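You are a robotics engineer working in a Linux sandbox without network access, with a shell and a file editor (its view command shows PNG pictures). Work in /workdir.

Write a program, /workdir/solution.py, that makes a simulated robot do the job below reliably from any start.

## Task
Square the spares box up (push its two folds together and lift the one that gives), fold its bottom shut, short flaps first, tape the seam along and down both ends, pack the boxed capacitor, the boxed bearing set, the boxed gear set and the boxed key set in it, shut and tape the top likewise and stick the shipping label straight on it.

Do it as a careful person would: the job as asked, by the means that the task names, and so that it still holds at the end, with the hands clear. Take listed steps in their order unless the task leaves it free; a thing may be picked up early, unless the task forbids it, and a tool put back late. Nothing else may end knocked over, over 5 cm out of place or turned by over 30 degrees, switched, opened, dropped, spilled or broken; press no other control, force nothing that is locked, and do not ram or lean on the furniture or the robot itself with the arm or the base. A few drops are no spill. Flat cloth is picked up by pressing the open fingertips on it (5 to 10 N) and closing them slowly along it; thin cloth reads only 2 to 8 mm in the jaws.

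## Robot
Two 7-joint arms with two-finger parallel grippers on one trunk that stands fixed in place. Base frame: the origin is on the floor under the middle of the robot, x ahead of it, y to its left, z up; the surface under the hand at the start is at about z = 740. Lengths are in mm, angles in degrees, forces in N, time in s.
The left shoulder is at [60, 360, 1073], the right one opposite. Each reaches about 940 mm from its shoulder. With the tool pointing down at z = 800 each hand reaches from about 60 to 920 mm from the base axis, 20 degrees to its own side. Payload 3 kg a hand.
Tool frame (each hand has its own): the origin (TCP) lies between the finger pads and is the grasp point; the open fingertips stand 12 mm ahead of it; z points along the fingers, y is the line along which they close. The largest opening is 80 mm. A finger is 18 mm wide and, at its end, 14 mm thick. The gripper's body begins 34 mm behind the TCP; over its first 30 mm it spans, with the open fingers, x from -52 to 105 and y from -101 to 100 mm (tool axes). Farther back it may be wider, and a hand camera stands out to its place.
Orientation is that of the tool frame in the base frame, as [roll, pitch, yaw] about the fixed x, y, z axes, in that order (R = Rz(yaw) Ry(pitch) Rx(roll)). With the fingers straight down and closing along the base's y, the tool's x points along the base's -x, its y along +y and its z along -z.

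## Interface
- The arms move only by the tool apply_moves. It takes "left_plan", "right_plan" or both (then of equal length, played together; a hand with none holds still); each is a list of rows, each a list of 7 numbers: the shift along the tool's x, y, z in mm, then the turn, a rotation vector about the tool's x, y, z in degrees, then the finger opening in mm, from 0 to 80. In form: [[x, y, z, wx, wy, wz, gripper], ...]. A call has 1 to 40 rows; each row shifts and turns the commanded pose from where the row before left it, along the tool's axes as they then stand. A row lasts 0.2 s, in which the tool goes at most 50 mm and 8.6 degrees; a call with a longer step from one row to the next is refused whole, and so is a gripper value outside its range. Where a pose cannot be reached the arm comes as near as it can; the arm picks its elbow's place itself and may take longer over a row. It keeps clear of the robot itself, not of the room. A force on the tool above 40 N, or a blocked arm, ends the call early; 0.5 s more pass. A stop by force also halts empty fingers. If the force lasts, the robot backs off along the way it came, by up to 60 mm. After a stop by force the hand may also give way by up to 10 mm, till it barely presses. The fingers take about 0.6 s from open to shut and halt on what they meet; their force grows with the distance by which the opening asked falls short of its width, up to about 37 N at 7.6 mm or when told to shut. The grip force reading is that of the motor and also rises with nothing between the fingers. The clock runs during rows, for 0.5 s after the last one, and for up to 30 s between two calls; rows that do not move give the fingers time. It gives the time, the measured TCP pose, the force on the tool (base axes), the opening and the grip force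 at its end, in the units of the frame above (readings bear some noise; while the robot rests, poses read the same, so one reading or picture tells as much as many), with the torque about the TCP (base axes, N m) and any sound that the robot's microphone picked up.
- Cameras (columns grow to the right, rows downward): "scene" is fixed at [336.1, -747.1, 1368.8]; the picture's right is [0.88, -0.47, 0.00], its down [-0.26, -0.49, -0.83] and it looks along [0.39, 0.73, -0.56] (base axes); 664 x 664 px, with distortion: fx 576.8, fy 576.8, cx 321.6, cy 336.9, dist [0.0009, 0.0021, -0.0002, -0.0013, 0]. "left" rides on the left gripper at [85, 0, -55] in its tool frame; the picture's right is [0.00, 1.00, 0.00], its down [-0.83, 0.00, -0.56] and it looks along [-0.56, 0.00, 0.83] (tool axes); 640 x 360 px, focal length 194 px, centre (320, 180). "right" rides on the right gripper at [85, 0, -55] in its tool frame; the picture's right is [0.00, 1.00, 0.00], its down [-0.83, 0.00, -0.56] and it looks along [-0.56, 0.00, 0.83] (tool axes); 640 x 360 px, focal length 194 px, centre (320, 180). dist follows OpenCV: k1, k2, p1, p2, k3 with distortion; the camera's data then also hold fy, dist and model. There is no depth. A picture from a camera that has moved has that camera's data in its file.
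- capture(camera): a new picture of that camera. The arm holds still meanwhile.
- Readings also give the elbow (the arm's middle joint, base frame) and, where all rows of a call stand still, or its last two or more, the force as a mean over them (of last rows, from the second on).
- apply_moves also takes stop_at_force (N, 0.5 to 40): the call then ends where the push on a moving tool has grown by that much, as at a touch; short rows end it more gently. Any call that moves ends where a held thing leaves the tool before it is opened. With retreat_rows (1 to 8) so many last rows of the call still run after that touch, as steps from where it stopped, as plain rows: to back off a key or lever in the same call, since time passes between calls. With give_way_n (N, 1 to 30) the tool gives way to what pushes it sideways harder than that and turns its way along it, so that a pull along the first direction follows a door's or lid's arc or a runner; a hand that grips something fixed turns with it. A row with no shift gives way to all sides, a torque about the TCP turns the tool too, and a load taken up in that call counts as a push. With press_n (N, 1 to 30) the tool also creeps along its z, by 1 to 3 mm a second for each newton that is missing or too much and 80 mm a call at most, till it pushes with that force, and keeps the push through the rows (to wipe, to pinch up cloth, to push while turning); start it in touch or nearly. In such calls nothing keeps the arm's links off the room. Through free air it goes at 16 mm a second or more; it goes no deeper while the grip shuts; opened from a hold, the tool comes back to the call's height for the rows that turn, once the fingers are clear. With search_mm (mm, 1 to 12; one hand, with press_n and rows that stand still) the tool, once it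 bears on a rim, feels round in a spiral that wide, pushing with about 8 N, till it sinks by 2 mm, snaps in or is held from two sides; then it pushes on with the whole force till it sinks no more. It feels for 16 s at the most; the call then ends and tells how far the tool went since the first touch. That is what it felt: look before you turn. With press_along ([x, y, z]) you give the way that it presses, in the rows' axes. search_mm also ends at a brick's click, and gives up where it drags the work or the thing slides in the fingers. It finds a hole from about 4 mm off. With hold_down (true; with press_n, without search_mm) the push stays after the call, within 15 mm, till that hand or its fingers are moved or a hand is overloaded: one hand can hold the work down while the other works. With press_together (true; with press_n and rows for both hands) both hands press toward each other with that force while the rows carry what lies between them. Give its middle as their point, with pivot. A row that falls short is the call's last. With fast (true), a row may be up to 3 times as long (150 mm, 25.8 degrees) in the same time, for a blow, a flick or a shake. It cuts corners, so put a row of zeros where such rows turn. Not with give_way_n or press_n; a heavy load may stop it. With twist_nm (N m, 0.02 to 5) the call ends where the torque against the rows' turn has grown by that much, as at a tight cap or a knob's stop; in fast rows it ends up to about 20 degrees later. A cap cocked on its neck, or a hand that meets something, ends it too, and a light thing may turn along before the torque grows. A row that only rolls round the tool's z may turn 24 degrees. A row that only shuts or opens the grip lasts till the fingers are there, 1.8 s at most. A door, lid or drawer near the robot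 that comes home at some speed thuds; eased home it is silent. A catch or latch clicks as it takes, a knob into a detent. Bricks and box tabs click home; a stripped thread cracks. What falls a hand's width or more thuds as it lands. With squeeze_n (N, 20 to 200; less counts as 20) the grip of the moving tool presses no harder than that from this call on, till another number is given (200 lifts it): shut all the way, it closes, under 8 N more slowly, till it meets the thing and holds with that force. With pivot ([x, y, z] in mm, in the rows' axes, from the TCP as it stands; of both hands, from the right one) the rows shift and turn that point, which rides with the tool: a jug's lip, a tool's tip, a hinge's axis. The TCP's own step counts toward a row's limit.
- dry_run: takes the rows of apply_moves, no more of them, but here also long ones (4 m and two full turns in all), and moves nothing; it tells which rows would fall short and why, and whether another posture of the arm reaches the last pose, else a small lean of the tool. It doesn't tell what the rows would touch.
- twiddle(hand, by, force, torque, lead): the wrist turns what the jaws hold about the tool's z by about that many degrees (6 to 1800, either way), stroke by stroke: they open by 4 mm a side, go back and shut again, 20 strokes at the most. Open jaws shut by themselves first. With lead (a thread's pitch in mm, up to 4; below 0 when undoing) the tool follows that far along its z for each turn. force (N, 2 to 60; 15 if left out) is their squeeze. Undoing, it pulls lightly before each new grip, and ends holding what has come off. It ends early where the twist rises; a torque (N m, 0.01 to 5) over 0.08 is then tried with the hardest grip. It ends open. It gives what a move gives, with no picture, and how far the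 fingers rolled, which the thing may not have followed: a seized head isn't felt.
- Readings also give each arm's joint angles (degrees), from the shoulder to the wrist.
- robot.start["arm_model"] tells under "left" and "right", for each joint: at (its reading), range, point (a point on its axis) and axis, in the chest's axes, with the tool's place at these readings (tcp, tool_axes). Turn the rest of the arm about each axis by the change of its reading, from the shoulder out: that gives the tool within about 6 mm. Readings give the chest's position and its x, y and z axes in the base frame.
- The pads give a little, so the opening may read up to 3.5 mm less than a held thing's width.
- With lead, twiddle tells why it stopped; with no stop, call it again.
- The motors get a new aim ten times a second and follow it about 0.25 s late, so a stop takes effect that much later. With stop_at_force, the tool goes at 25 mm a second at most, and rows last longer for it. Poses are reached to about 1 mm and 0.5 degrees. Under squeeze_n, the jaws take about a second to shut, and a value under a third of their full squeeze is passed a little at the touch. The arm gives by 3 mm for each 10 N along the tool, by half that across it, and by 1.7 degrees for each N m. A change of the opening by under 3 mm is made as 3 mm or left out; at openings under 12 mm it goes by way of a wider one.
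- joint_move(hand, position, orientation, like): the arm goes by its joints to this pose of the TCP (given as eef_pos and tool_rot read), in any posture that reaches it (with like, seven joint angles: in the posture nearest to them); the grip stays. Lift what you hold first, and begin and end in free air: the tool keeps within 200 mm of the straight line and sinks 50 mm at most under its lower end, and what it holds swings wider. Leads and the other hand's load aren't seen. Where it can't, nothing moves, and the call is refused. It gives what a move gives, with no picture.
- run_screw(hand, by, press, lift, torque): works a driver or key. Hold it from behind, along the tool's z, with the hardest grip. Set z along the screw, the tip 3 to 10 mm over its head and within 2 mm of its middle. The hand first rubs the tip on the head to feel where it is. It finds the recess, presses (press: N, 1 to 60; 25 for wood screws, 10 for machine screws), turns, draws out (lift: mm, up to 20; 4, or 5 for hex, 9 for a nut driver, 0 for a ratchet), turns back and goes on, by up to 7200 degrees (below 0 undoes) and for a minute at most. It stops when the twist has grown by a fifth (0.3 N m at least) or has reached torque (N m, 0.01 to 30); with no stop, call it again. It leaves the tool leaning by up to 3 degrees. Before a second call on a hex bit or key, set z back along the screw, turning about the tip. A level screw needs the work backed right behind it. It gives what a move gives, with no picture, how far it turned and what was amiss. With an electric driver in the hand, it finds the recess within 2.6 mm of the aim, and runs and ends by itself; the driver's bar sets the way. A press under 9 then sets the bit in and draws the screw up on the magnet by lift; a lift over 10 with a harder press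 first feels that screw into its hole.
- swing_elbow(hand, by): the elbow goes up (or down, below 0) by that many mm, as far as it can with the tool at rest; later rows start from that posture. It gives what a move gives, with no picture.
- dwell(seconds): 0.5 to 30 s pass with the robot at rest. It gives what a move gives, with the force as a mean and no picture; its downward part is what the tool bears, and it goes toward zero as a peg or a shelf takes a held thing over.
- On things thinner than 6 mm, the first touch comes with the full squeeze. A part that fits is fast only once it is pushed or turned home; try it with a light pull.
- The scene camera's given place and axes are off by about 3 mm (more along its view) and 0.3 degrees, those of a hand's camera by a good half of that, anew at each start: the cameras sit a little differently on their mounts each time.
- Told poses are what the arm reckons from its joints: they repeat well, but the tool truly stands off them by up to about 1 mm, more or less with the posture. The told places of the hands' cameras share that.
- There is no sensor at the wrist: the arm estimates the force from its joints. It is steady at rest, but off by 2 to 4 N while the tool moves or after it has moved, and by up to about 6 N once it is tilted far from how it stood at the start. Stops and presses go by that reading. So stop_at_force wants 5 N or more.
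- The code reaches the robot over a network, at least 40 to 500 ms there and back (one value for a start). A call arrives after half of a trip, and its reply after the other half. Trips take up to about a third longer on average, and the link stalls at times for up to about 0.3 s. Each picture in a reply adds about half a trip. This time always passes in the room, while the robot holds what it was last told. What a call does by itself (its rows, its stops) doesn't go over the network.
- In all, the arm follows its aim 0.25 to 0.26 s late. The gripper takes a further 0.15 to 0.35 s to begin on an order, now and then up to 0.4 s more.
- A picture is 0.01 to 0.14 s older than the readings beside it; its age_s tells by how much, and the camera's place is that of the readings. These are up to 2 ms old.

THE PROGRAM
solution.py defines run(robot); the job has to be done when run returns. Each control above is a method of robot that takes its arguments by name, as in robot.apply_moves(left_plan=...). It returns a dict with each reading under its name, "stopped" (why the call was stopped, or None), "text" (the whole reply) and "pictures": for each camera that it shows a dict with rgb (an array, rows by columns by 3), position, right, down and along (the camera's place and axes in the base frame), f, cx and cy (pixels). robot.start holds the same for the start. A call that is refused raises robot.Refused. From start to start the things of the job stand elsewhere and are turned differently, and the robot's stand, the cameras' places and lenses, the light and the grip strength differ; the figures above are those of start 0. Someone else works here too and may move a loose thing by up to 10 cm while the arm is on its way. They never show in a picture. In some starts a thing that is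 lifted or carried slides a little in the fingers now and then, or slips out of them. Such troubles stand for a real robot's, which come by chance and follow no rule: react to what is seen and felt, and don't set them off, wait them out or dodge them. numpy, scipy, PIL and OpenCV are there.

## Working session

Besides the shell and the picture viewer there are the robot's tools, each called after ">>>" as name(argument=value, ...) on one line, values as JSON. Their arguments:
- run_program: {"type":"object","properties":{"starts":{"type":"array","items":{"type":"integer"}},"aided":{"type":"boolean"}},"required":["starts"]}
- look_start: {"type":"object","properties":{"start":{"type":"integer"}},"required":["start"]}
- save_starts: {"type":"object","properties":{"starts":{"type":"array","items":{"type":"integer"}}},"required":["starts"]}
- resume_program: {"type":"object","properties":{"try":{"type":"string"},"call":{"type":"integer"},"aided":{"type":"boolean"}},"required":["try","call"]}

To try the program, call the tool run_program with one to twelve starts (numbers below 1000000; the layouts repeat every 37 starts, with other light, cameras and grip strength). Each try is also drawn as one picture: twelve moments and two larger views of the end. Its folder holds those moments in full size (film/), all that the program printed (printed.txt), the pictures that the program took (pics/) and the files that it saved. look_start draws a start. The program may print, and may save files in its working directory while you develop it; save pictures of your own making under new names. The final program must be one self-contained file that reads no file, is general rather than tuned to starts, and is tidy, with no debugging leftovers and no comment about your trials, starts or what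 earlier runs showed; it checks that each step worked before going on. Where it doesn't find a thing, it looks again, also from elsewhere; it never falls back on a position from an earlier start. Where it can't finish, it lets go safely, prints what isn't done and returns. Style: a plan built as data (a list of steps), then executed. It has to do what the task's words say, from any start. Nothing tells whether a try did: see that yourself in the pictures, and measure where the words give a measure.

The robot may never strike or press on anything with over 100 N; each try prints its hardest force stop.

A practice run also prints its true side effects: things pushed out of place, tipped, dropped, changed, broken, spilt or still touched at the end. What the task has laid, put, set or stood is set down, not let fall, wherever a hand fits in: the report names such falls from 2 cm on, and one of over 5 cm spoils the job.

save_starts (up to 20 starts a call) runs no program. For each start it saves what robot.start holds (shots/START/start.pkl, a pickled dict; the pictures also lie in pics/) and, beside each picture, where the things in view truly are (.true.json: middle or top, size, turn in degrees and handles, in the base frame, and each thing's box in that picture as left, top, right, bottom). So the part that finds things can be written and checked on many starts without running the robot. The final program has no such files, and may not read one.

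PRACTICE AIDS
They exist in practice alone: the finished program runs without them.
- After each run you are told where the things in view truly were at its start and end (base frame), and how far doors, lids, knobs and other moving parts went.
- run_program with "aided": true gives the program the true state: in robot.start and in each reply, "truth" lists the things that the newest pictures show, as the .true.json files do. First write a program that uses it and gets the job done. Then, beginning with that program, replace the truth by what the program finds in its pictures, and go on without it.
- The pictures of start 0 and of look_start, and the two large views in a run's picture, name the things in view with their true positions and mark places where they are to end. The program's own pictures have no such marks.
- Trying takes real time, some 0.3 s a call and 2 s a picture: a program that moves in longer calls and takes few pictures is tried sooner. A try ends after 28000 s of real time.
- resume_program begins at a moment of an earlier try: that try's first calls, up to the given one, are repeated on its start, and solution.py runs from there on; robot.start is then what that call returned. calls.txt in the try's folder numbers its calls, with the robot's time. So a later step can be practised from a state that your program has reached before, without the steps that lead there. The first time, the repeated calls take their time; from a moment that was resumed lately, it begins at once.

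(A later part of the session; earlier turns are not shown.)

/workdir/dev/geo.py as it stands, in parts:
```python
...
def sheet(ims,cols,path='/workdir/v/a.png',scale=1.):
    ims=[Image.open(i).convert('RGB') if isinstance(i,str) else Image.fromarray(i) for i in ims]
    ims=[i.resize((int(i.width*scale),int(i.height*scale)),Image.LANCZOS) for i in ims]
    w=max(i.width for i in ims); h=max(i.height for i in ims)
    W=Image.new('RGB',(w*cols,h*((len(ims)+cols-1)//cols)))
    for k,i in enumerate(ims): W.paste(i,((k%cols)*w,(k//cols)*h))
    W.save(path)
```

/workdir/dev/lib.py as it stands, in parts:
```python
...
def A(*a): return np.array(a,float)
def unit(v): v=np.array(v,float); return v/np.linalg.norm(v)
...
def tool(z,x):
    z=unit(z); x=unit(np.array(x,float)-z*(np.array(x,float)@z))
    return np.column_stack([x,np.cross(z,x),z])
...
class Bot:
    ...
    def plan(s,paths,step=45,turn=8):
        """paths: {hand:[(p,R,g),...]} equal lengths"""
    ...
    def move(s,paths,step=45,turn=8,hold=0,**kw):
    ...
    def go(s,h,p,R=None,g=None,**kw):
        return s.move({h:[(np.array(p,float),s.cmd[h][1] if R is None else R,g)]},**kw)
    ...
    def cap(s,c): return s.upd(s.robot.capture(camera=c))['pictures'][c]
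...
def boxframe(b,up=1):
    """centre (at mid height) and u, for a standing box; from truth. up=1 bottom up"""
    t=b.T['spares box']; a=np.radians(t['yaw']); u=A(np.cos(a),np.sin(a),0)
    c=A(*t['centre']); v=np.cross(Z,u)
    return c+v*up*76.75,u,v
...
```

>>> resume_program(try="033_start4", call=197, aided=true)

```text
start 4: the program ran to its end; ended at 386 s after 23 calls; force stops 1, the hardest at 55 N; side effects: order label is still touched; order box back bottom is still touched; picture: runs/039_start4/film.png
truly, at the start (base frame, mm): spares box middle [537.0, 22.0, 742.0], turned -87.0 degrees; boxed capacitor middle [654.0, 286.0, 767.0], turned 37.0 degrees; spares box inside top [492.0, 19.0, 818.0], turned -87.0 degrees; boxed bearing set middle [736.0, 347.0, 766.0], turned 42.0 degrees; boxed gear set middle [589.0, 368.0, 769.0], turned 32.0 degrees; boxed key set middle [665.0, 437.0, 765.0], turned 48.0 degrees; shipping label middle [817.0, -300.0, 815.0], turned -72.0 degrees; spares box back bottom flap middle [456.0, -133.0, 751.0], turned to 0.0 degrees (shut 90.0, open 0.0); spares box back wall middle [545.0, -128.0, 751.0], turned to 178.0 degrees (shut 90.0, open 0.0); spares box front bottom flap middle [448.0, 17.0, 742.0], turned to 0.0 degrees (shut 90.0, open 0.0); spares box left bottom flap middle [450.0, 52.0, 748.0], turned to 0.0 degrees (shut 90.0, open 0.0); spares box left wall middle [535.0, 57.0, 748.0], turned to 2.0 degrees (shut 90.0, open 0.0); spares box right bottom flap middle [462.0, -168.0, 744.0], turned to -0.0 degrees (shut 90.0, open 0.0); spares box right wall middle [547.0, -163.0, 744.0], turned to 2.0 degrees (shut 90.0, open 0.0); spares box back top flap middle [633.0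, -123.0, 751.0], turned to 0.0 degrees (shut 90.0, open 0.0); spares box front top flap middle [626.0, 26.0, 742.0], turned to 0.0 degrees (shut 90.0, open 0.0)
truly, at the end (base frame, mm): spares box middle [570.0, -151.0, 866.0], turned 4.0 degrees; boxed capacitor middle [654.0, 286.0, 767.0], turned 37.0 degrees; spares box inside top [565.0, -74.0, 911.0], turned 4.0 degrees; boxed gear set middle [589.0, 368.0, 769.0], turned 32.0 degrees; boxed key set middle [665.0, 437.0, 765.0], turned 48.0 degrees; shipping label middle [718.0, -332.0, 996.0], turned -72.0 degrees; spares box right bottom flap middle [639.0, -69.0, 913.0], turned to 89.9 degrees (shut 90.0, open 0.0); spares box back bottom flap middle [563.0, -36.0, 917.0], turned to 90.2 degrees (shut 90.0, open 0.0); spares box right wall middle [677.0, -67.0, 866.0], turned to 89.7 degrees (shut 90.0, open 0.0); spares box back wall middle [560.0, 2.0, 866.0], turned to 90.3 degrees (shut 90.0, open 0.0); spares box front bottom flap middle [567.0, -113.0, 917.0], turned to 90.2 degrees (shut 90.0, open 0.0); spares box left bottom flap middle [492.0, -79.0, 913.0], turned to 89.9 degrees (shut 90.0, open 0.0); spares box left wall middle [453.0, -82.0, 866.0], turned to 89.7 degrees (shut 90.0, open 0.0); spares box front top flap middle [570.0, -151.0, 778.0], turned to 1.0 degrees (shut 90.0, open 0.0); spares box left top flap middle [453.0, -82.0, 781.0], turned to -1.4 degrees (shut 90.0, open 0.0); red tape gun middle [660.0, -475.0, 769.0], turned 1.0 degrees
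truly, parts that move: spares box back bottom flap turns from 90 (shut) to 0 (open) degrees: 0 at the start, 0 to 90.3 on the way, 90.2 at the end; spares box back wall turns from 90 (shut) to 0 (open) degrees: 178 at the start, 90.3 to 178 on the way, 90.3 at the end; spares box front bottom flap turns from 90 (shut) to 0 (open) degrees: 0 at the start, 0 to 90.3 on the way, 90.2 at the end; spares box left bottom flap turns from 90 (shut) to 0 (open) degrees: 0 at the start, 0 to 90 on the way, 89.9 at the end; spares box left wall turns from 90 (shut) to 0 (open) degrees: 2 at the start, 2 to 89.7 on the way, 89.7 at the end; spares box right bottom flap turns from 90 (shut) to 0 (open) degrees: -0 at the start, -0 to 90 on the way, 89.9 at the end; spares box right wall turns from 90 (shut) to 0 (open) degrees: 2 at the start, 2 to 89.7 on the way, 89.7 at the end; spares box back top flap turns from 90 (shut) to 0 (open) degrees: 0 at the start, -8.2 to 1.1 on the way, -8.2 at the end
[9.0, 18.5, -4.6, 116.3, 129.5, 15.5, -47.0]
  >> stopped (left hand): the force on the tool passed its limit at 55 N (the readings are from after the stop); the commanded pose is now the measured one
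at t 367.0 l [644.3 -22.1 947.9] F[ 0.1 -0.3  1.6] w59.8 r [ 770.9 -314.4  816. ] F[-1.6 -0.3  0.5] w30.1
     [817.0, -300.0, 815.0] [76.0, 114.0, 0.0] -72.0 0 [814.0, 816.0] 0.1
pinch t 370.3 l [643.4 -21.6 947.8] F[0.2 0.6 0.7] w59.8 r [ 773.1 -314.   829.7] F[-3.1  0.  23.7] w1.4
     [819.0, -300.0, 824.0] [76.0, 114.0, 0.0] -72.0 0 [815.0, 833.0] 30.6
up25 t 373.6 l [643.7 -21.7 947.7] F[-0.5  0.7  1.6] w59.8 r [ 770.5 -314.7  841.2] F[-1.   0.9  0.6] w0.3
     [815.0, -301.0, 830.0] [76.0, 114.0, 0.0] -72.0 13 [815.0, 846.0] 31.1
up70 t 377.4 l [643.8 -21.8 947.7] F[-0.4  0.8  1.7] w59.8 r [ 770.6 -315.1  885.6] F[-0.2  0.9 -2. ] w0.3
     [806.0, -305.0, 852.0] [76.0, 114.0, 0.0] -72.0 44 [815.0, 890.0] 31.1
up140 t 381.2 l [643.9 -21.8 947.7] F[-0.1  0.8  1.9] w59.8 r [ 742.5 -323.8  955.5] F[-1.2  1.4 -0.5] w0.3
     [776.0, -314.0, 921.0] [76.0, 114.0, 0.0] -72.0 47 [882.0, 960.0] 31.1
level t 384.6 l [643.9 -21.8 947.7] F[-0.3  0.8  1.8] w59.8 r [ 675.5 -345.1 1016.5] F[-1.4  1.2 -2.1] w0.3
     [718.0, -332.0, 996.0] [76.0, 114.0, 0.0] -72.0 27 [974.0, 1018.0] 30.9
```

```bash
cd /workdir; cat > dev/show.py <<'E'
import sys,glob; sys.path.insert(0,'/workdir/dev')
from geo import *
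# usage: show.py run cams idx cols scale
d=sorted(glob.glob('/workdir/runs/'+(sys.argv[1] if sys.argv[1]!='-' else '')+'*'))[-1]+'/'
f=sorted([p for p in glob.glob(d+'pics/*.png') if p.split('_')[-1][0] in sys.argv[2]],key=lambda p:int(p.split('/')[-1].split('_')[0]))
f=eval('f['+sys.argv[3]+']') if ':' in sys.argv[3] else [f[int(i)] for i in sys.argv[3].split(',')]
print([p.split('/')[-1][:-4] for p in f]); sheet(f,int(sys.argv[4]),scale=float(sys.argv[5]))
E
python3 dev/show.py - lr -12: 4 .55
```

```text
['253_right', '254_left', '256_right', '257_left', '260_right', '261_left', '263_right', '264_left', '266_right', '267_left', '269_right', '270_left']
```

View /workdir/v/a.png

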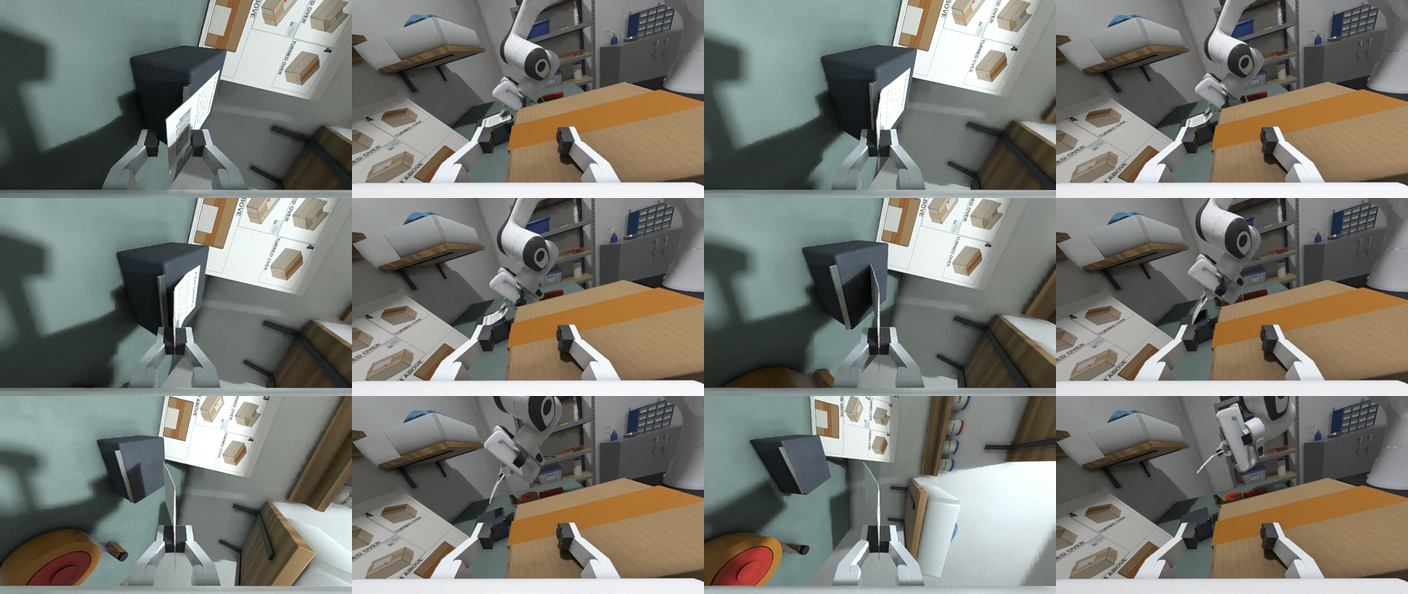

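```bash
cd /workdir
tail -1 runs/039_start4/calls.txt
cat > solution.py <<'E'
import sys; sys.path.insert(0,'/workdir/dev')
from lib import *
def run(robot):
    b=Bot(robot)
    def rep(tag):
        b.cap('right'); b.cap('left'); t=b.T['shipping label']; q=A(*t['centre'])-c
        print(tag,'F',b.f('left'),b.f('right'),'w',b.r['right_width'],A(q@u,q@v,q[2]),t['yaw'],t['tilt'],t['foot_top_z'],b.T['spares box']['centre'])
    b.go('left',b.cmd['left'][0]+A(0,60,100)); b.cap('left'); b.cap('scene'); c,u,v=boxframe(b); c=c+Z*54.5
    def pose(x,z,pitch,g=0): return c+u*x-v*35+Z*z,tool(u*np.cos(np.radians(pitch))-Z*np.sin(np.radians(pitch)),v),g
    def press(x,z,y=-35): 
        zz=-Z*np.cos(.25)-v*np.sin(.25)
        return c+u*x+v*y+Z*z-zz*12,tool(zz,v),0
    b.move({'left':[(c+v*170+Z*110+u*30,tool(-Z-v*.3,v),0)]})
    b.move({'right':[(b.cmd['right'][0]+Z*50,b.cmd['right'][1]),pose(-15,110,42)]},step=25,hold=3); rep('above')
    for x,z,p in((-15,88,42),(-17,78,42),(-30,65,42),(-40,50,45),(-46,35,48)):
        b.move({'right':[pose(x,z,p)]},step=3,hold=2); rep((x,z))
    b.move({'right':[pose(-46,35,48,12)]},hold=4); rep('open')
    b.move({'right':[pose(-52,45,48,12)]},step=2,hold=2); rep('back1')
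    b.move({'right':[pose(-66,58,48,12)]},step=2,hold=2); rep('back2')
    b.move({'right':[pose(-100,100,48,12)]},step=5,hold=2); rep('back3')
E
```

```text
220 385.6 s capture
```

>>> resume_program(try="039_start4", call=220, aided=true)

```text
start 4: the program ran to its end; ended at 430 s after 34 calls; force stops 1, the hardest at 55 N; side effects: order label is still touched; picture: runs/040_start4/film.png
truly, at the start (base frame, mm): spares box middle [537.0, 22.0, 742.0], turned -87.0 degrees; boxed capacitor middle [654.0, 286.0, 767.0], turned 37.0 degrees; spares box inside top [492.0, 19.0, 818.0], turned -87.0 degrees; boxed bearing set middle [736.0, 347.0, 766.0], turned 42.0 degrees; boxed gear set middle [589.0, 368.0, 769.0], turned 32.0 degrees; boxed key set middle [665.0, 437.0, 765.0], turned 48.0 degrees; shipping label middle [817.0, -300.0, 815.0], turned -72.0 degrees; spares box back bottom flap middle [456.0, -133.0, 751.0], turned to 0.0 degrees (shut 90.0, open 0.0); spares box back wall middle [545.0, -128.0, 751.0], turned to 178.0 degrees (shut 90.0, open 0.0); spares box front bottom flap middle [448.0, 17.0, 742.0], turned to 0.0 degrees (shut 90.0, open 0.0); spares box left bottom flap middle [450.0, 52.0, 748.0], turned to 0.0 degrees (shut 90.0, open 0.0); spares box left wall middle [535.0, 57.0, 748.0], turned to 2.0 degrees (shut 90.0, open 0.0); spares box right bottom flap middle [462.0, -168.0, 744.0], turned to -0.0 degrees (shut 90.0, open 0.0); spares box right wall middle [547.0, -163.0, 744.0], turned to 2.0 degrees (shut 90.0, open 0.0); spares box back top flap middle [633.0, -123.0, 751.0], turned to 0.0 degrees (shut 90.0, open 0.0); spares box front top flap middle [626.0, 26.0, 742.0], turned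 to 0.0 degrees (shut 90.0, open 0.0)
truly, at the end (base frame, mm): spares box middle [529.0, -160.0, 866.0], turned -5.0 degrees; boxed capacitor middle [654.0, 286.0, 767.0], turned 37.0 degrees; spares box inside top [535.0, -83.0, 911.0], turned -5.0 degrees; boxed bearing set middle [736.0, 347.0, 766.0], turned 42.0 degrees; shipping label middle [492.0, -123.0, 974.0], turned -90.0 degrees; spares box left bottom flap middle [462.0, -77.0, 913.0], turned to 89.9 degrees (shut 90.0, open 0.0); spares box front bottom flap middle [532.0, -122.0, 917.0], turned to 90.2 degrees (shut 90.0, open 0.0); spares box back bottom flap middle [539.0, -45.0, 917.0], turned to 90.2 degrees (shut 90.0, open 0.0); spares box left wall middle [424.0, -73.0, 866.0], turned to 89.7 degrees (shut 90.0, open 0.0); spares box right bottom flap middle [609.0, -89.0, 913.0], turned to 89.9 degrees (shut 90.0, open 0.0); spares box back wall middle [543.0, -7.0, 866.0], turned to 90.3 degrees (shut 90.0, open 0.0); spares box right wall middle [647.0, -93.0, 866.0], turned to 89.7 degrees (shut 90.0, open 0.0); spares box left top flap middle [423.0, -74.0, 781.0], turned to -1.4 degrees (shut 90.0, open 0.0); spares box front top flap middle [529.0, -159.0, 778.0], turned to 1.0 degrees (shut 90.0, open 0.0); spares box back top flap middle [543.0, -2.0, 778.0], turned to -8.3 degrees (shut 90.0, open 0.0); spares box right top flap middle [646.0, -93.0, 781.0], turned to 0.9 degrees (shut 90.0, open 0.0)
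truly, parts that move: spares box back bottom flap turns from 90 (shut) to 0 (open) degrees: 0 at the start, 0 to 90.3 on the way, 90.2 at the end; spares box back wall turns from 90 (shut) to 0 (open) degrees: 178 at the start, 90.3 to 178 on the way, 90.3 at the end; spares box front bottom flap turns from 90 (shut) to 0 (open) degrees: 0 at the start, 0 to 90.3 on the way, 90.2 at the end; spares box left bottom flap turns from 90 (shut) to 0 (open) degrees: 0 at the start, 0 to 90 on the way, 89.9 at the end; spares box left wall turns from 90 (shut) to 0 (open) degrees: 2 at the start, 2 to 89.7 on the way, 89.7 at the end; spares box right bottom flap turns from 90 (shut) to 0 (open) degrees: -0 at the start, -0 to 89.9 on the way, 89.9 at the end; spares box right wall turns from 90 (shut) to 0 (open) degrees: 2 at the start, 2 to 89.7 on the way, 89.7 at the end; spares box back top flap turns from 90 (shut) to 0 (open) degrees: 0 at the start, -8.3 to 1.1 on the way, -8.3 at the end
above F [ 0.5 -0.6  0.6] [ 0.1  0.2 -0.1] w 0.3 [ 15.8 -36.8  69.5] -86.0 52 [946.0, 1034.0] [570.0, -151.0, 866.0]
(-15, 88) F [ 0.5 -0.6  0.6] [0.5 0.3 0.6] w 0.3 [ 15.8 -36.8  48.5] -86.0 53 [925.0, 1013.0] [570.0, -151.0, 866.0]
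(-17, 78) F [ 0.5 -0.6  0.6] [ 0.1  0.  -1.1] w 0.3 [ 15.8 -36.8  39.5] -86.0 49 [918.0, 1002.0] [570.0, -151.0, 866.0]
(-30, 65) F [ 0.5 -0.6  0.5] [-0.3  0.5  0.3] w 0.3 [  9.8 -37.3  33.5] -86.0 37 [918.0, 989.0] [570.0, -151.0, 866.0]
(-40, 50) F [ 0.2 -2.1  0.9] [ 1.6 -0.2  0.5] w 0.3 [  2.7 -37.8  25.5] -86.0 29 [918.0, 975.0] [570.0, -151.0, 866.0]
(-46, 35) F [ 0.1 -0.8  0.3] [-0.4  0.5 -0.2] w 0.3 [ -1.3 -37.6  18.5] -86.0 16 [918.0, 959.0] [570.0, -151.0, 866.0]
open F [ 0.3 -0.7  0.1] [-0.4  0.5 -0.3] w 12.2 [ -3.3 -37.4  16.5] -86.0 18 [918.0, 955.0] [570.0, -151.0, 866.0]
back1 F [ 0.1 -1.   0.1] [ 1.6  0.1 -0.4] w 12.2 [-11.4 -38.9  21.5] -88.0 31 [918.0, 965.0] [558.0, -154.0, 866.0]
back2 F [ 0.1 -1.   0.1] [1.  0.  1.1] w 12.2 [-26.8 -43.8  27.5] -94.0 31 [918.0, 978.0] [529.0, -160.0, 866.0]
back3 F [-0.1 -0.7  0.4] [ 0.9  0.3 -0.7] w 12.2 [-75.9 -43.4  53.5] -90.0 57 [924.0, 1023.0] [529.0, -160.0, 866.0]
```

```bash
cd /workdir; python3 dev/show.py - lr -20,-15,-10,-9,-8,-7,-6,-4,-3,-2,-1 4 .55
```

```text
['278_right', '285_left', '294_right', '295_left', '297_right', '298_left', '300_right', '303_right', '304_left', '306_right', '307_left']
```

View /workdir/v/a.png

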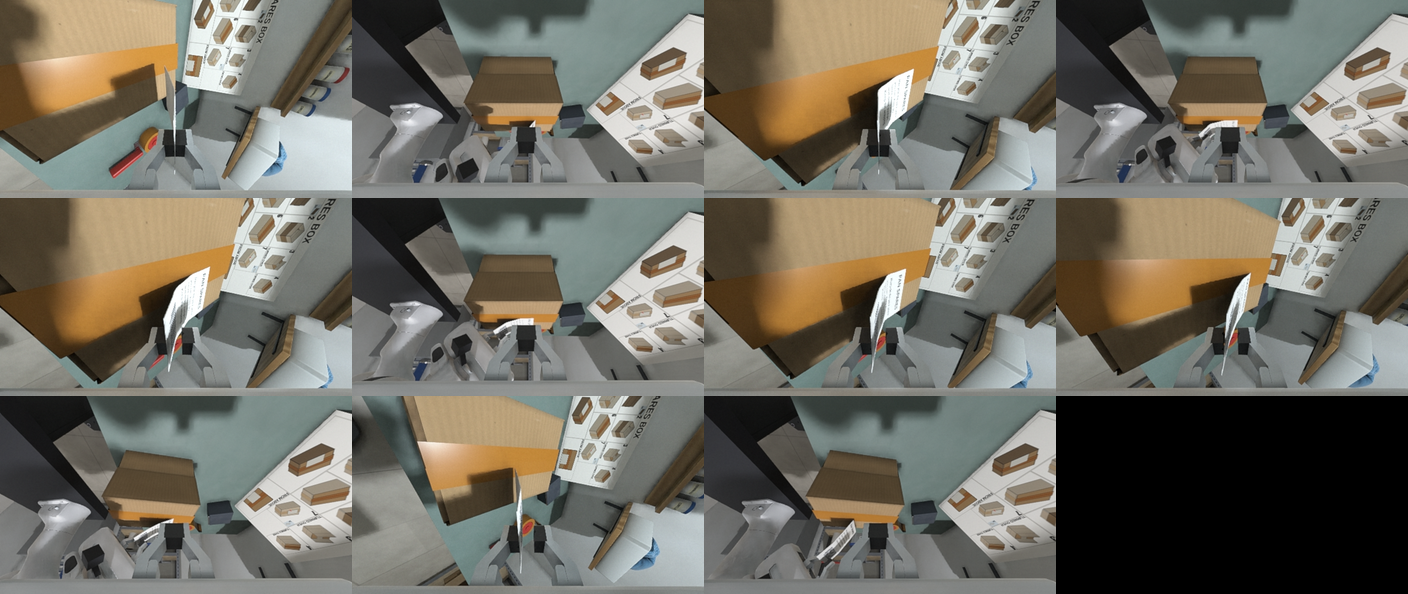

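```bash
cd /workdir; grep -n "" runs/040_start4/calls.txt | sed -n '221,254p' | cut -d: -f2 | tr '\n' ';'
cat > solution.py <<'E'
import sys; sys.path.insert(0,'/workdir/dev')
from lib import *
def run(robot):
    b=Bot(robot)
    def rep(tag):
        b.cap('right'); b.cap('left'); t=b.T['shipping label']; q=A(*t['centre'])-c
        print(tag,'F',b.f('left'),b.f('right'),'w',b.r['right_width'],A(q@u,q@v,q[2]),t['yaw'],t['tilt'],t['foot_top_z'],b.T['spares box']['centre'])
    b.cap('left'); c,u,v=boxframe(b); c=c+Z*54.5
    def pose(x,z,pitch,g=0): return c+u*x-v*35+Z*z,tool(u*np.cos(np.radians(pitch))-Z*np.sin(np.radians(pitch)),v),g
    def press(x,y,z,lu,lv,xa):
        zz=unit(-Z-u*np.tan(np.radians(lu))-v*np.tan(np.radians(lv)))
        return c+u*x+v*y+Z*z-zz*12,tool(zz,xa),0
    ok=None
    for lu,lv,xa in((10,30,v),(10,45,v),(20,20,u),(30,10,u),(20,35,u+v),(30,30,u+v),(20,45,v),(35,35,u+v)):
        P=[press(40,60,60,lu,lv,xa),press(35,-25,30,lu,lv,xa),press(35,-25,0,lu,lv,xa)]
        t=robot.dry_run(left_plan=b.plan({'left':P},step=30,turn=20)['left'])['text']; print(lu,lv,t[:200].replace('\n',' '))
        if ok is None and 'short' not in t and 'robot' not in t and 'refus' not in t: ok=(lu,lv,xa)
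    if ok is None: return
    b.move({'left':[press(40,60,60,*ok),press(35,-25,25,*ok)]},step=20)
    b.move({'left':[press(35,-25,-12,*ok)]},step=3,stop_at_force=6); b.move({'left':[(b.cmd['left'][0]-Z*4,b.cmd['left'][1])]},hold=2); rep('press'); print(b.pose('left')[0]+b.pose('left')[1][:,2]*12-c)
    b.move({'right':[pose(-46,35,48,12)]},hold=4); rep('open')
    for x,z in((-50,38),(-55,42),(-62,48),(-72,56),(-110,100)):
        b.move({'right':[pose(x,z,48,12)]},step=2 if x>-100 else 10,hold=2); rep((x,z))
E
```

```text
221 387.1 s apply_moves;222 387.4 s capture;223 387.7 s capture;224 392.8 s apply_moves;225 399.0 s apply_moves;226 399.2 s capture;227 399.6 s capture;228 402.4 s apply_moves;229 402.7 s capture;230 403.0 s capture;231 405.1 s apply_moves;232 405.4 s capture;233 405.8 s capture;234 408.4 s apply_moves;235 408.7 s capture;236 409.1 s capture;237 411.8 s apply_moves;238 412.0 s capture;239 412.5 s capture;240 414.9 s apply_moves;241 415.2 s capture;242 415.6 s capture;243 417.9 s apply_moves;244 418.1 s capture;245 418.5 s capture;246 421.0 s apply_moves;247 421.2 s capture;248 421.6 s capture;249 424.9 s apply_moves;250 425.1 s capture;251 425.5 s capture;252 429.0 s apply_moves;253 429.2 s capture;254 429.6 s capture;
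```

>>> resume_program(try="040_start4", call=240, aided=true)

```text
start 4: the program ran to its end; ended at 445 s after 32 calls; force stops 0; side effects: order label is still touched; order box front bottom is still touched; picture: runs/041_start4/film.png
truly, at the start (base frame, mm): spares box middle [537.0, 22.0, 742.0], turned -87.0 degrees; boxed capacitor middle [654.0, 286.0, 767.0], turned 37.0 degrees; spares box inside top [492.0, 19.0, 818.0], turned -87.0 degrees; boxed bearing set middle [736.0, 347.0, 766.0], turned 42.0 degrees; boxed gear set middle [589.0, 368.0, 769.0], turned 32.0 degrees; boxed key set middle [665.0, 437.0, 765.0], turned 48.0 degrees; shipping label middle [817.0, -300.0, 815.0], turned -72.0 degrees; spares box back bottom flap middle [456.0, -133.0, 751.0], turned to 0.0 degrees (shut 90.0, open 0.0); spares box back wall middle [545.0, -128.0, 751.0], turned to 178.0 degrees (shut 90.0, open 0.0); spares box front bottom flap middle [448.0, 17.0, 742.0], turned to 0.0 degrees (shut 90.0, open 0.0); spares box left bottom flap middle [450.0, 52.0, 748.0], turned to 0.0 degrees (shut 90.0, open 0.0); spares box left wall middle [535.0, 57.0, 748.0], turned to 2.0 degrees (shut 90.0, open 0.0); spares box right bottom flap middle [462.0, -168.0, 744.0], turned to -0.0 degrees (shut 90.0, open 0.0); spares box right wall middle [547.0, -163.0, 744.0], turned to 2.0 degrees (shut 90.0, open 0.0); spares box back top flap middle [633.0, -123.0, 751.0], turned to 0.0 degrees (shut 90.0, open 0.0); spares box front top flap middle [626.0, 26.0, 742.0], turned to 0.0 degrees (shut 90.0, open 0.0)
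truly, at the end (base frame, mm): spares box middle [569.0, -152.0, 866.0], turned 4.0 degrees; boxed capacitor middle [654.0, 286.0, 767.0], turned 37.0 degrees; spares box inside top [564.0, -75.0, 911.0], turned 4.0 degrees; shipping label middle [559.0, -112.0, 919.0], turned -86.0 degrees; spares box front bottom flap middle [567.0, -113.0, 917.0], turned to 90.2 degrees (shut 90.0, open 0.0); spares box right bottom flap middle [638.0, -70.0, 913.0], turned to 89.9 degrees (shut 90.0, open 0.0); spares box back bottom flap middle [563.0, -36.0, 917.0], turned to 90.2 degrees (shut 90.0, open 0.0); spares box right wall middle [676.0, -68.0, 866.0], turned to 89.7 degrees (shut 90.0, open 0.0); spares box left bottom flap middle [491.0, -80.0, 913.0], turned to 89.9 degrees (shut 90.0, open 0.0); spares box back wall middle [560.0, 2.0, 866.0], turned to 90.3 degrees (shut 90.0, open 0.0); spares box left wall middle [453.0, -82.0, 866.0], turned to 89.7 degrees (shut 90.0, open 0.0); spares box front top flap middle [569.0, -151.0, 778.0], turned to 1.0 degrees (shut 90.0, open 0.0); spares box back top flap middle [560.0, 7.0, 778.0], turned to -7.9 degrees (shut 90.0, open 0.0); spares box left top flap middle [452.0, -82.0, 781.0], turned to -1.4 degrees (shut 90.0, open 0.0); label feeder middle [842.0, -292.0, 777.0], turned -72.0 degrees; red tape gun middle [660.0, -475.0, 769.0], turned 1.0 degrees
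truly, parts that move: spares box back bottom flap turns from 90 (shut) to 0 (open) degrees: 0 at the start, 0 to 90.2 on the way, 90.2 at the end; spares box back wall turns from 90 (shut) to 0 (open) degrees: 178 at the start, 90.3 to 178 on the way, 90.3 at the end; spares box front bottom flap turns from 90 (shut) to 0 (open) degrees: 0 at the start, 0 to 90.2 on the way, 90.2 at the end; spares box left bottom flap turns from 90 (shut) to 0 (open) degrees: 0 at the start, 0 to 89.9 on the way, 89.9 at the end; spares box left wall turns from 90 (shut) to 0 (open) degrees: 2 at the start, 2 to 89.7 on the way, 89.7 at the end; spares box right bottom flap turns from 90 (shut) to 0 (open) degrees: -0 at the start, -0 to 89.9 on the way, 89.9 at the end; spares box right wall turns from 90 (shut) to 0 (open) degrees: 2 at the start, 2 to 89.7 on the way, 89.7 at the end; spares box back top flap turns from 90 (shut) to 0 (open) degrees: 0 at the start, -8.3 to 0 on the way, -7.9 at the end
10 30 every row is in reach
10 45 every row is in reach
20 20 every row is in reach
30 10 every row is in reach
20 35 every row is in reach
30 30 every row is in reach
20 45 every row is in reach
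35 35 every row is in reach
  >> stopped in row 10 (left hand): the force on the tool changed by as much as was asked; the commanded pose now lies on the row's line, as far along as the tool got
press F [-0.1  0.7  7.3] [ 0.5  1.1 -0.7] w 0.3 [ -1.3 -37.6  18.5] -86.0 18 [918.0, 959.0] [570.0, -151.0, 866.0]
[ 35.7 -22.7   4.3]
open F [-0.1  0.5  7. ] [ 0.7  0.2 -0.4] w 12.2 [ -3.2 -36.4  17.5] -86.0 27 [918.0, 957.0] [570.0, -151.0, 866.0]
(-50, 38) F [-0.4  0.1  7. ] [ 0.6  0.  -0.9] w 12.2 [ -3.3 -37.4  16.5] -86.0 20 [918.0, 956.0] [569.0, -152.0, 866.0]
(-55, 42) F [-0.5  0.2  7.1] [ 0.7 -0.4  0.4] w 12.2 [ -3.3 -37.4  16.5] -86.0 20 [918.0, 956.0] [569.0, -152.0, 866.0]
(-62, 48) F [-0.5  0.1  7. ] [ 0.7  1.3 -1.3] w 12.2 [ -8.3 -37.1  -1.5] -86.0 0 [918.0, 919.0] [569.0, -152.0, 866.0]
(-72, 56) F [-0.5  0.1  7.1] [0.1 0.1 0.1] w 12.2 [ -8.3 -37.1  -1.5] -86.0 0 [918.0, 919.0] [569.0, -152.0, 866.0]
(-110, 100) F [-0.8 -0.5  8.2] [ 0.1 -0.9 -0.4] w 12.2 [ -8.3 -37.1  -1.5] -86.0 0 [918.0, 919.0] [569.0, -152.0, 866.0]
```

```bash
cd /workdir
for r in 011 012 013; do echo "--- $r"; tail -n +4 runs/${r}_start4/solution.py; done; cat runs/011_start4/printed.txt | cut -c1-170 | tail -24
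```

```text
--- 011
    b=Bot(robot)
    t=b.T['spares box']; a=np.radians(t['yaw']); u=A(np.cos(a),np.sin(a),0); c=A(*t['centre'][:2],740); v=np.cross(Z,u)
    PA=c-u*110; PB=c+u*110; PC=PB+u*150
    def fin(side,al,corner,back=3):
        d=u*side
        zz=-Z*np.cos(np.radians(al))-d*np.sin(np.radians(al)); R=tool(zz,d)
        inn=unit(-d-zz*(-d@zz))
        return corner+zz*(back-12)-inn*9,R,0
    def rep(tag): b.st(tag); b.cap('right'); b.ang()
    def state(th,w,push):
        T=np.radians(th); L=np.sqrt(220**2+150**2+66000*np.cos(T)); gam=np.arcsin(220*np.sin(T)/L)
        ps=np.interp(w,[0,1,2],[0,gam,T])
        B=PB+Z*(3.5+2*min(w,2-w))
        C=B+150*(u*np.cos(ps)+Z*np.sin(ps)); Aa=B+220*(-u*np.cos(T-ps)+Z*np.sin(T-ps))
        e=unit(C-Aa); out=3.5*min(1.41,1/max(.1,np.cos(T/2)))*np.sin(T/2)*1.4
        al=np.clip((th-60)*.5,0,36)
        return fin(-1,al,Aa+e*(push-out)+Z*1),fin(1,np.clip((th-90)*.3,0,10),C-e*(push-out)+Z*1)
    def seq(S,**k):
        P=[state(*s) for s in S]; b.move({'left':[p[0] for p in P],'right':[p[1] for p in P]},hold=2,**k)
    b.move({'left':[fin(-1,0,PA-u*8+Z*z) for z in (120,4.5)],'right':[fin(1,0,PC+u*8+Z*z) for z in(120,4.5)]},hold=2)
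    seq([(0,0,7)],step=3)
    seq([(th,0,8) for th in range(2,17,2)],step=6)
    seq([(th,min(1,(th-16)/30),np.interp(th,[16,50],[8,3])) for th in range(18,131,4)],step=12); rep(130)
    robot.dwell(seconds=5)
    seq([(th,np.interp(th,[40,90],[2,1]),3) for th in range(126,39,-4)],step=15); rep(42)
    seq([(th,2,0) for th in range(38,13,-4)],step=15); rep(14)
    b.move({h:[(b.cmd[h][0]+u*s*20,b.cmd[h][1]),(b.cmd[h][0]+u*s*20+Z*200,b.cmd[h][1])] for h,s in(('left',-1),('right',1))}); rep('free')
    b.cap('left'); b.ang()
    f=b.T['back bottom flap']; print(f)
    d=-v; edge=A(*f['pivot'])+d*77
    e=np.radians(42); zz=-d*np.cos(e)-Z*np.sin(e); R=tool(zz,u)
    p=edge+zz*3
    b.move({'left':[(b.cmd['left'][0]+Y*150,tool(-Z,-X))],'right':[(p-zz*60+Z*80,R,30)]})
    b.move({'right':[(p-zz*60,R,30),(p-zz*25,R,30),(p,R,30)]},step=20); rep('at')
    b.grip('right',0); rep('gripped')
    R2=tool(-Z,u); p2=A(600,-20,740+254-15+25)
    b.move({'right':[(p+Z*60,R),((p+p2)/2+Z*70,tool(zz-Z,u)),(p2,R2)]},step=20,turn=4); rep('hang'); b.cap('scene'); b.cap('left'); b.ang()
--- 012
    b=Bot(robot)
    def rep(tag,c='right'): b.st(tag); b.cap(c); b.ang()
    a=np.radians(-87); u=A(np.cos(a),np.sin(a),0); d=-np.cross(Z,u)
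    edge=A(491,-76,862)+d*77-u*92
    e=np.radians(14); zz=-d*np.cos(e)-Z*np.sin(e); R=tool(zz,-u)
    p=edge+zz*6
    b.move({'right':[(b.cmd['right'][0]-Y*50,tool(-Z,-Y))],'left':[(p-zz*50+Z*80,R,30)]}); print(b.r['left_joint angles'])
    b.move({'left':[(p-zz*50,R,30),(p-zz*25,R,30),(p,R,30)]},step=15); rep('at'); print(b.r['left_joint angles'])
    b.grip('left',0); rep('gripped')
    R2=tool(-Z,Y); p2=A(620,60,740+254.6-6+8)
    b.move({'left':[(p+Z*60,R),((p+p2)/2+Z*70,tool(zz-Z,-u)),(p2,R2)]},step=20,turn=5); rep('hang')
    print(b.T['front bottom flap'],b.T['back bottom flap'])
    def front(th): 
        T=np.radians(th); return p2+A(-150*np.sin(T)-3.5,150*np.cos(T)-184,0)
    RR=tool(-Z,-Y)
    th0=b.T['left wall']['now']
    b.move({'right':[(front(th0)+Z*50,RR,40)]}); b.move({'right':[(front(th0)-Z*3,RR,40)]},step=12); rep('at2'); b.grip('right',0); rep('g2')
    cur=th0
    for mx in (90,145,160,170):
        b.move({'right':[(front(th)-Z*3,RR) for th in np.linspace(cur,mx,10)[1:]]},step=15,hold=3); rep(mx)
        back=mx*.55
        b.move({'right':[(front(th)-Z*3,RR) for th in np.linspace(mx,back,10)[1:]]},step=15,hold=2)
        b.grip('right',80); robot.dwell(seconds=2); rep('rest'); cur=b.T['left wall']['now']
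        b.go('right',front(cur)-Z*3,RR); b.grip('right',0)
--- 013
    b=Bot(robot)
    def rep(tag,c='right'): b.st(tag); b.cap(c); b.ang()
    b.move({h:[(b.cmd[h][0]-Z*2,b.cmd[h][1]),(b.cmd[h][0]-Z*2,b.cmd[h][1],30)] for h in b.cmd},hold=4)
    b.move({h:[(b.cmd[h][0]+Z*70,b.cmd[h][1])] for h in b.cmd}); rep('free')
    P=A(500,-170,1130)
    pl,RL=campose(P+Z*30,-Y,330,-X)
    pl,RL=campose(P+Z*30,-Y,300,X)
    b.move({'right':[(P,tool(-Z,-X),80)],'left':[(A(520,250,1130),tool(-Z,Y))]})
    RL=tool(unit(A(0,-.83,-.56)),Z)
    b.go('left',P+Z*30+Y*300-RL@A(85,0,-55),RL,80); print(b.r['left_joint angles'])
    b.cap('left'); print(b.pose('right'))
    b.go('right',P,tool(-Z,-Y)); b.cap('left')
    b.go('right',P,tool(-Z,Y),0); b.cap('left')
    b.go('right',P,tool(Y,-X),80); b.cap('left'); print(b.pose('right'))
  >> stopped in row 17 (right hand): the force on the tool passed its limit at 40 N (the readings are from after the stop); the commanded pose is now the measured one
130 t 18.1 l [534.3  88.7 898.6] F[ 0.8  2.5 -0.4] w0.0 r [ 543.4 -109.4  903.5] F[-1.6 -1.  -2.4] w0.0
    wall 129.5 129.5 bot LRFB [-0.0, -0.0, 0.0, -0.0] top [-0.0, 0.0, 0.0, -0.0] [538.0, -5.0, 818.0] -87.0 44
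42 t 29.8 l [530.6 139.4 755.9] F[1.6 0.  0.8] w0.0 r [ 548.2 -208.8  852.8] F[-0.8  2.3  0. ] w0.0
    wall 52.1 52.1 bot LRFB [-0.0, -0.0, 0.0, -0.0] top [0.0, 0.0, 0.0, -0.0] [537.0, 18.0, 742.0] -87.0 0
14 t 32.7 l [530.2 141.1 753. ] F[ 1.4 -1.   1.2] w0.0 r [ 550.3 -243.   790.1] F[-1.4  2.1 -0.2] w0.0
    wall 36.0 36.0 bot LRFB [-0.0, -0.0, 0.0, -0.0] top [0.0, 0.0, 0.0, -0.0] [536.0, 21.0, 742.0] -87.0 0
free t 35.0 l [530.1 161.  954. ] F[ 0.9 -0.5  1.2] w0.0 r [ 551.  -263.6  990. ] F[-0.5  0.6 -0.5] w0.0
    wall 50.9 50.9 bot LRFB [-0.0, -0.0, 0.0, -0.0] top [0.0, 0.0, 0.0, -0.0] [536.0, 21.0, 742.0] -87.0 0
    wall 50.9 50.9 bot LRFB [-0.0, -0.0, 0.0, -0.0] top [0.0, 0.0, 0.0, -0.0] [536.0, 21.0, 742.0] -87.0 0
{'name': 'spares box back bottom flap', 'centre': [453.0, -78.0, 862.0], 'handles': [[425.0, -116.0, 862.0]], 'moves': 'turns', 'axis': [0.06, -1.0, 0.0], 'pivot': [491.0
at t 41.1 l [529.2 310.7 954.2] F[ 0.2 -0.4  1.1] w0.0 r [415.5 -80.4 859.4] F[ 0.   0.4 -0.5] w30.1
    wall 50.5 50.5 bot LRFB [-0.0, -0.0, 0.0, 0.8] top [0.0, 0.0, 0.0, -0.0] [537.0, 21.0, 742.0] -87.0 0
gripped t 43.0 l [529.2 310.7 954.1] F[ 0.4 -0.4  1.1] w0.0 r [415.7 -80.7 860.1] F[ 0.8 -0.3  0.6] w7.3
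    wall 37.3 37.3 bot LRFB [-0.0, -0.0, 1.3, -10.0] top [0.0, 0.0, 0.0, 0.0] [537.0, 37.0, 744.0] -90.0 2
hang t 47.3 l [529.3 310.6 954.3] F[-0.4  0.   1.9] w0.0 r [ 598.   -20.2 1004. ] F[ 0.3  0.  -1.6] w2.8
    wall 62.9 62.9 bot LRFB [-0.0, -0.0, 1.3, -2.0] top [0.0, 0.1, 0.0, 0.0] [463.0, 40.0, 866.0] -87.0 86
    wall 62.9 62.9 bot LRFB [-0.0, -0.0, 1.3, -2.0] top [-1.4, 0.1, 0.0, 0.0] [463.0, 40.0, 866.0] -87.0 86
```

```bash
cd /workdir; for r in 023 027 028 029; do echo "--- $r"; tail -n +4 runs/${r}_start4/solution.py; done
```

```text
--- 023
    b=Bot(robot)
    def rep(tag,c='left'): b.st(tag); b.cap(c); b.ang()
    b.cap('left')
    c,u,v=boxframe(b); S={'left':-1,'right':1}
    def tipl(h,s,z,al=55,g=50):
        al=np.radians(al); d=-v*S[h]; zz=-d*np.sin(al)-Z*np.cos(al); return c+d*(75-s)+Z*(50.5+z)-zz*12,tool(zz,d),g
    def arc(f,h,a0,a1,r,w): return [f(h,r*np.sin(np.radians(t))-w*np.cos(np.radians(t)),r*np.cos(np.radians(t))+w*np.sin(np.radians(t))) for t in np.linspace(a0,a1,int(abs(a1-a0)/10)+2)]
    b.move({'left':[tipl('left',27,110,0,80)],'right':[tipl('right',-70,130)]})
    b.move({'left':[tipl('left',27,40,0,80)],'right':[tipl('right',-25,60)]}); rep('at')
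    b.move({'left':[tipl('left',27,-20,0,80)]},step=8,hold=2); rep('down')
    b.move({'left':[tipl('left',27,-40,0,80)]},step=2,stop_at_force=15); rep('pressed')
    for a0,a1 in((-10,15),(15,40),(40,65),(65,85)):
        r=b.move({'right':arc(tipl,'right',a0,a1,58,9)},step=6,hold=2); rep(a1)
        if r['stopped']: return
    b.move({'left':[tipl('left',27,110,0,80),tipl('left',-60,130),tipl('left',-25,60)]},step=25); rep('left out')
    for a0,a1 in((-10,30),(30,65),(65,88)):
        r=b.move({'left':arc(tipl,'left',a0,a1,50,9)},step=6,hold=2); rep(a1)
        if r['stopped']: return
    b.move({h:[tipl(h,10,50),tipl(h,-30,130)] for h in S}); rep('free')
--- 027
    b=Bot(robot)
    def rep(tag,c='left'):
        b.cap(c); g=lambda n:b.T.get(n,{}).get('now')
        print(tag,b.pose('left')[0][1:],b.f('left')[1:],b.pose('right')[0][1:],b.f('right')[1:],[g(w+' bottom flap') for w in('left','front','back')],[g(w+' top flap') for w in('front','back')],b.T['spares box']['centre'][1:],b.T['spares box']['tilt'])
    b.cap('left')
    c,u,v=boxframe(b); S={'left':-1,'right':1}
    def tipl(h,s,z,al=55,g=50):
        al=np.radians(al); d=-v*S[h]; zz=-d*np.sin(al)-Z*np.cos(al); return c+d*(75-s)+Z*(50.5+z)-zz*12,tool(zz,d),g
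    def arc(f,h,a0,a1,r,w): return [f(h,r*np.sin(np.radians(t))-w*np.cos(np.radians(t)),r*np.cos(np.radians(t))+w*np.sin(np.radians(t))) for t in np.linspace(a0,a1,int(abs(a1-a0)/10)+2)]
    b.move({'right':[tipl('right',44,25),tipl('right',38,18,0),tipl('right',35,0,0)]},step=5,hold=2); rep(0)
    for a in range(5,86,10):
        r=b.move({'left':arc(tipl,'left',a-10,a,58,9)[1:]},step=8,hold=1); rep(a)
--- 028
    b=Bot(robot)
    def rep(tag,c='left'): b.st(tag); b.cap(c); b.ang()
    b.cap('left')
    c,u,v=boxframe(b); S={'left':-1,'right':1}
    def tipl(h,s,z,al=55,g=50):
        al=np.radians(al); d=-v*S[h]; zz=-d*np.sin(al)-Z*np.cos(al); return c+d*(75-s)+Z*(50.5+z)-zz*12,tool(zz,d),g
    b.move({'left':[tipl('left',50,8)]},step=6,hold=4); rep('fold')
    b.move({'left':[tipl('left',10,50),tipl('left',-30,130)],'right':[tipl('right',20,60,0),tipl('right',-30,130,0)]}); rep('free')
    c,u,v=boxframe(b)
    def hold(z,x=-60,al=10):
        al=np.radians(al); zz=u*np.sin(al)-Z*np.cos(al); return c+u*x+Z*(54+z)-zz*12,tool(zz,-u),60
    b.move({'left':[hold(110)],'right':[(A(600,-490,950),tool(-Z,-X),50)]}); b.cap('right')
    b.move({'left':[hold(10)]},step=15,hold=2); rep('hold')
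    b.move({'left':[hold(-2)]},step=3,hold=2); rep('hold'); print(b.r['left_joint angles'])
    C=A(*b.T['red tape gun']['centre']); GA=-36
    p=C+A(GA,-18,-2)
    b.move({'right':[(p+Z*60,tool(-Z,-X),50)]}); b.go('right',p,step=12,hold=2)
    b.grip('right',0)
    b.go('right',p+Z*140,step=15)
    def gun(roller,phi):
        a=u*np.cos(np.radians(phi))-Z*np.sin(np.radians(phi)); bb=np.cross(-v,a)
        return roller-a*(142-GA)+bb*34,tool(v,-a)
    b.move({'right':[(A(620,-380,1050),tool(Y,-X))]},turn=6); rep('up')
    b.move({'right':[gun(c+u*160+Z*100,95),gun(c+u*140+Z*0,95)]},turn=6,step=30,hold=2); rep('over'); print(b.r['right_joint angles'],c,u)
--- 029
    b=Bot(robot)
    def rep(tag,cam='left'):
        b.cap(cam); p,R=b.pose('right'); t=b.T['spares box']
        print(tag,p+R@A(-178,34*SG,0)-c,'F',b.f('right'),b.f('left'),'w',b.r['right_width'],t['centre'],t['tilt'],[n for n in b.T if 'tape' in n and 'gun' not in n])
    b.cap('left')
    c,u,v=boxframe(b); GA=-36
    def gun(x,z,phi):
        a=u*np.cos(np.radians(phi))-Z*np.sin(np.radians(phi)); bb=np.cross(-v,a)
        return c+u*x+Z*z-a*(142-GA)+bb*34,tool(v,-a)
    SG=-1
    rep('0')
    for x in(128,125,122,119):
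        b.go('right',*gun(x,0,95),step=3,hold=2); rep(x)
    for z in(15,30,50):
        b.go('right',*gun(119,z,95),step=4,hold=2); rep(z)
    b.move({'right':[gun(113+7*np.cos(t),54+9*np.sin(t),95) for t in np.linspace(0,np.pi/2,6)]},step=3,hold=2); rep('edge')
    for x in(90,60):
        b.go('right',*gun(x,63,95),step=4,hold=2); rep(x)
    b.cap('scene')
```

```bash
cd /workdir
python3 -c "
import sys; sys.path.insert(0,'dev')
from geo import *
sheet([f'shots/{s}/pics/000_{c}.png' for s in (0,2,5,8,11,14,15,18,22,27,31,35) for c in ('left','right')],4,scale=.56)"
```

```text
(no output)
```

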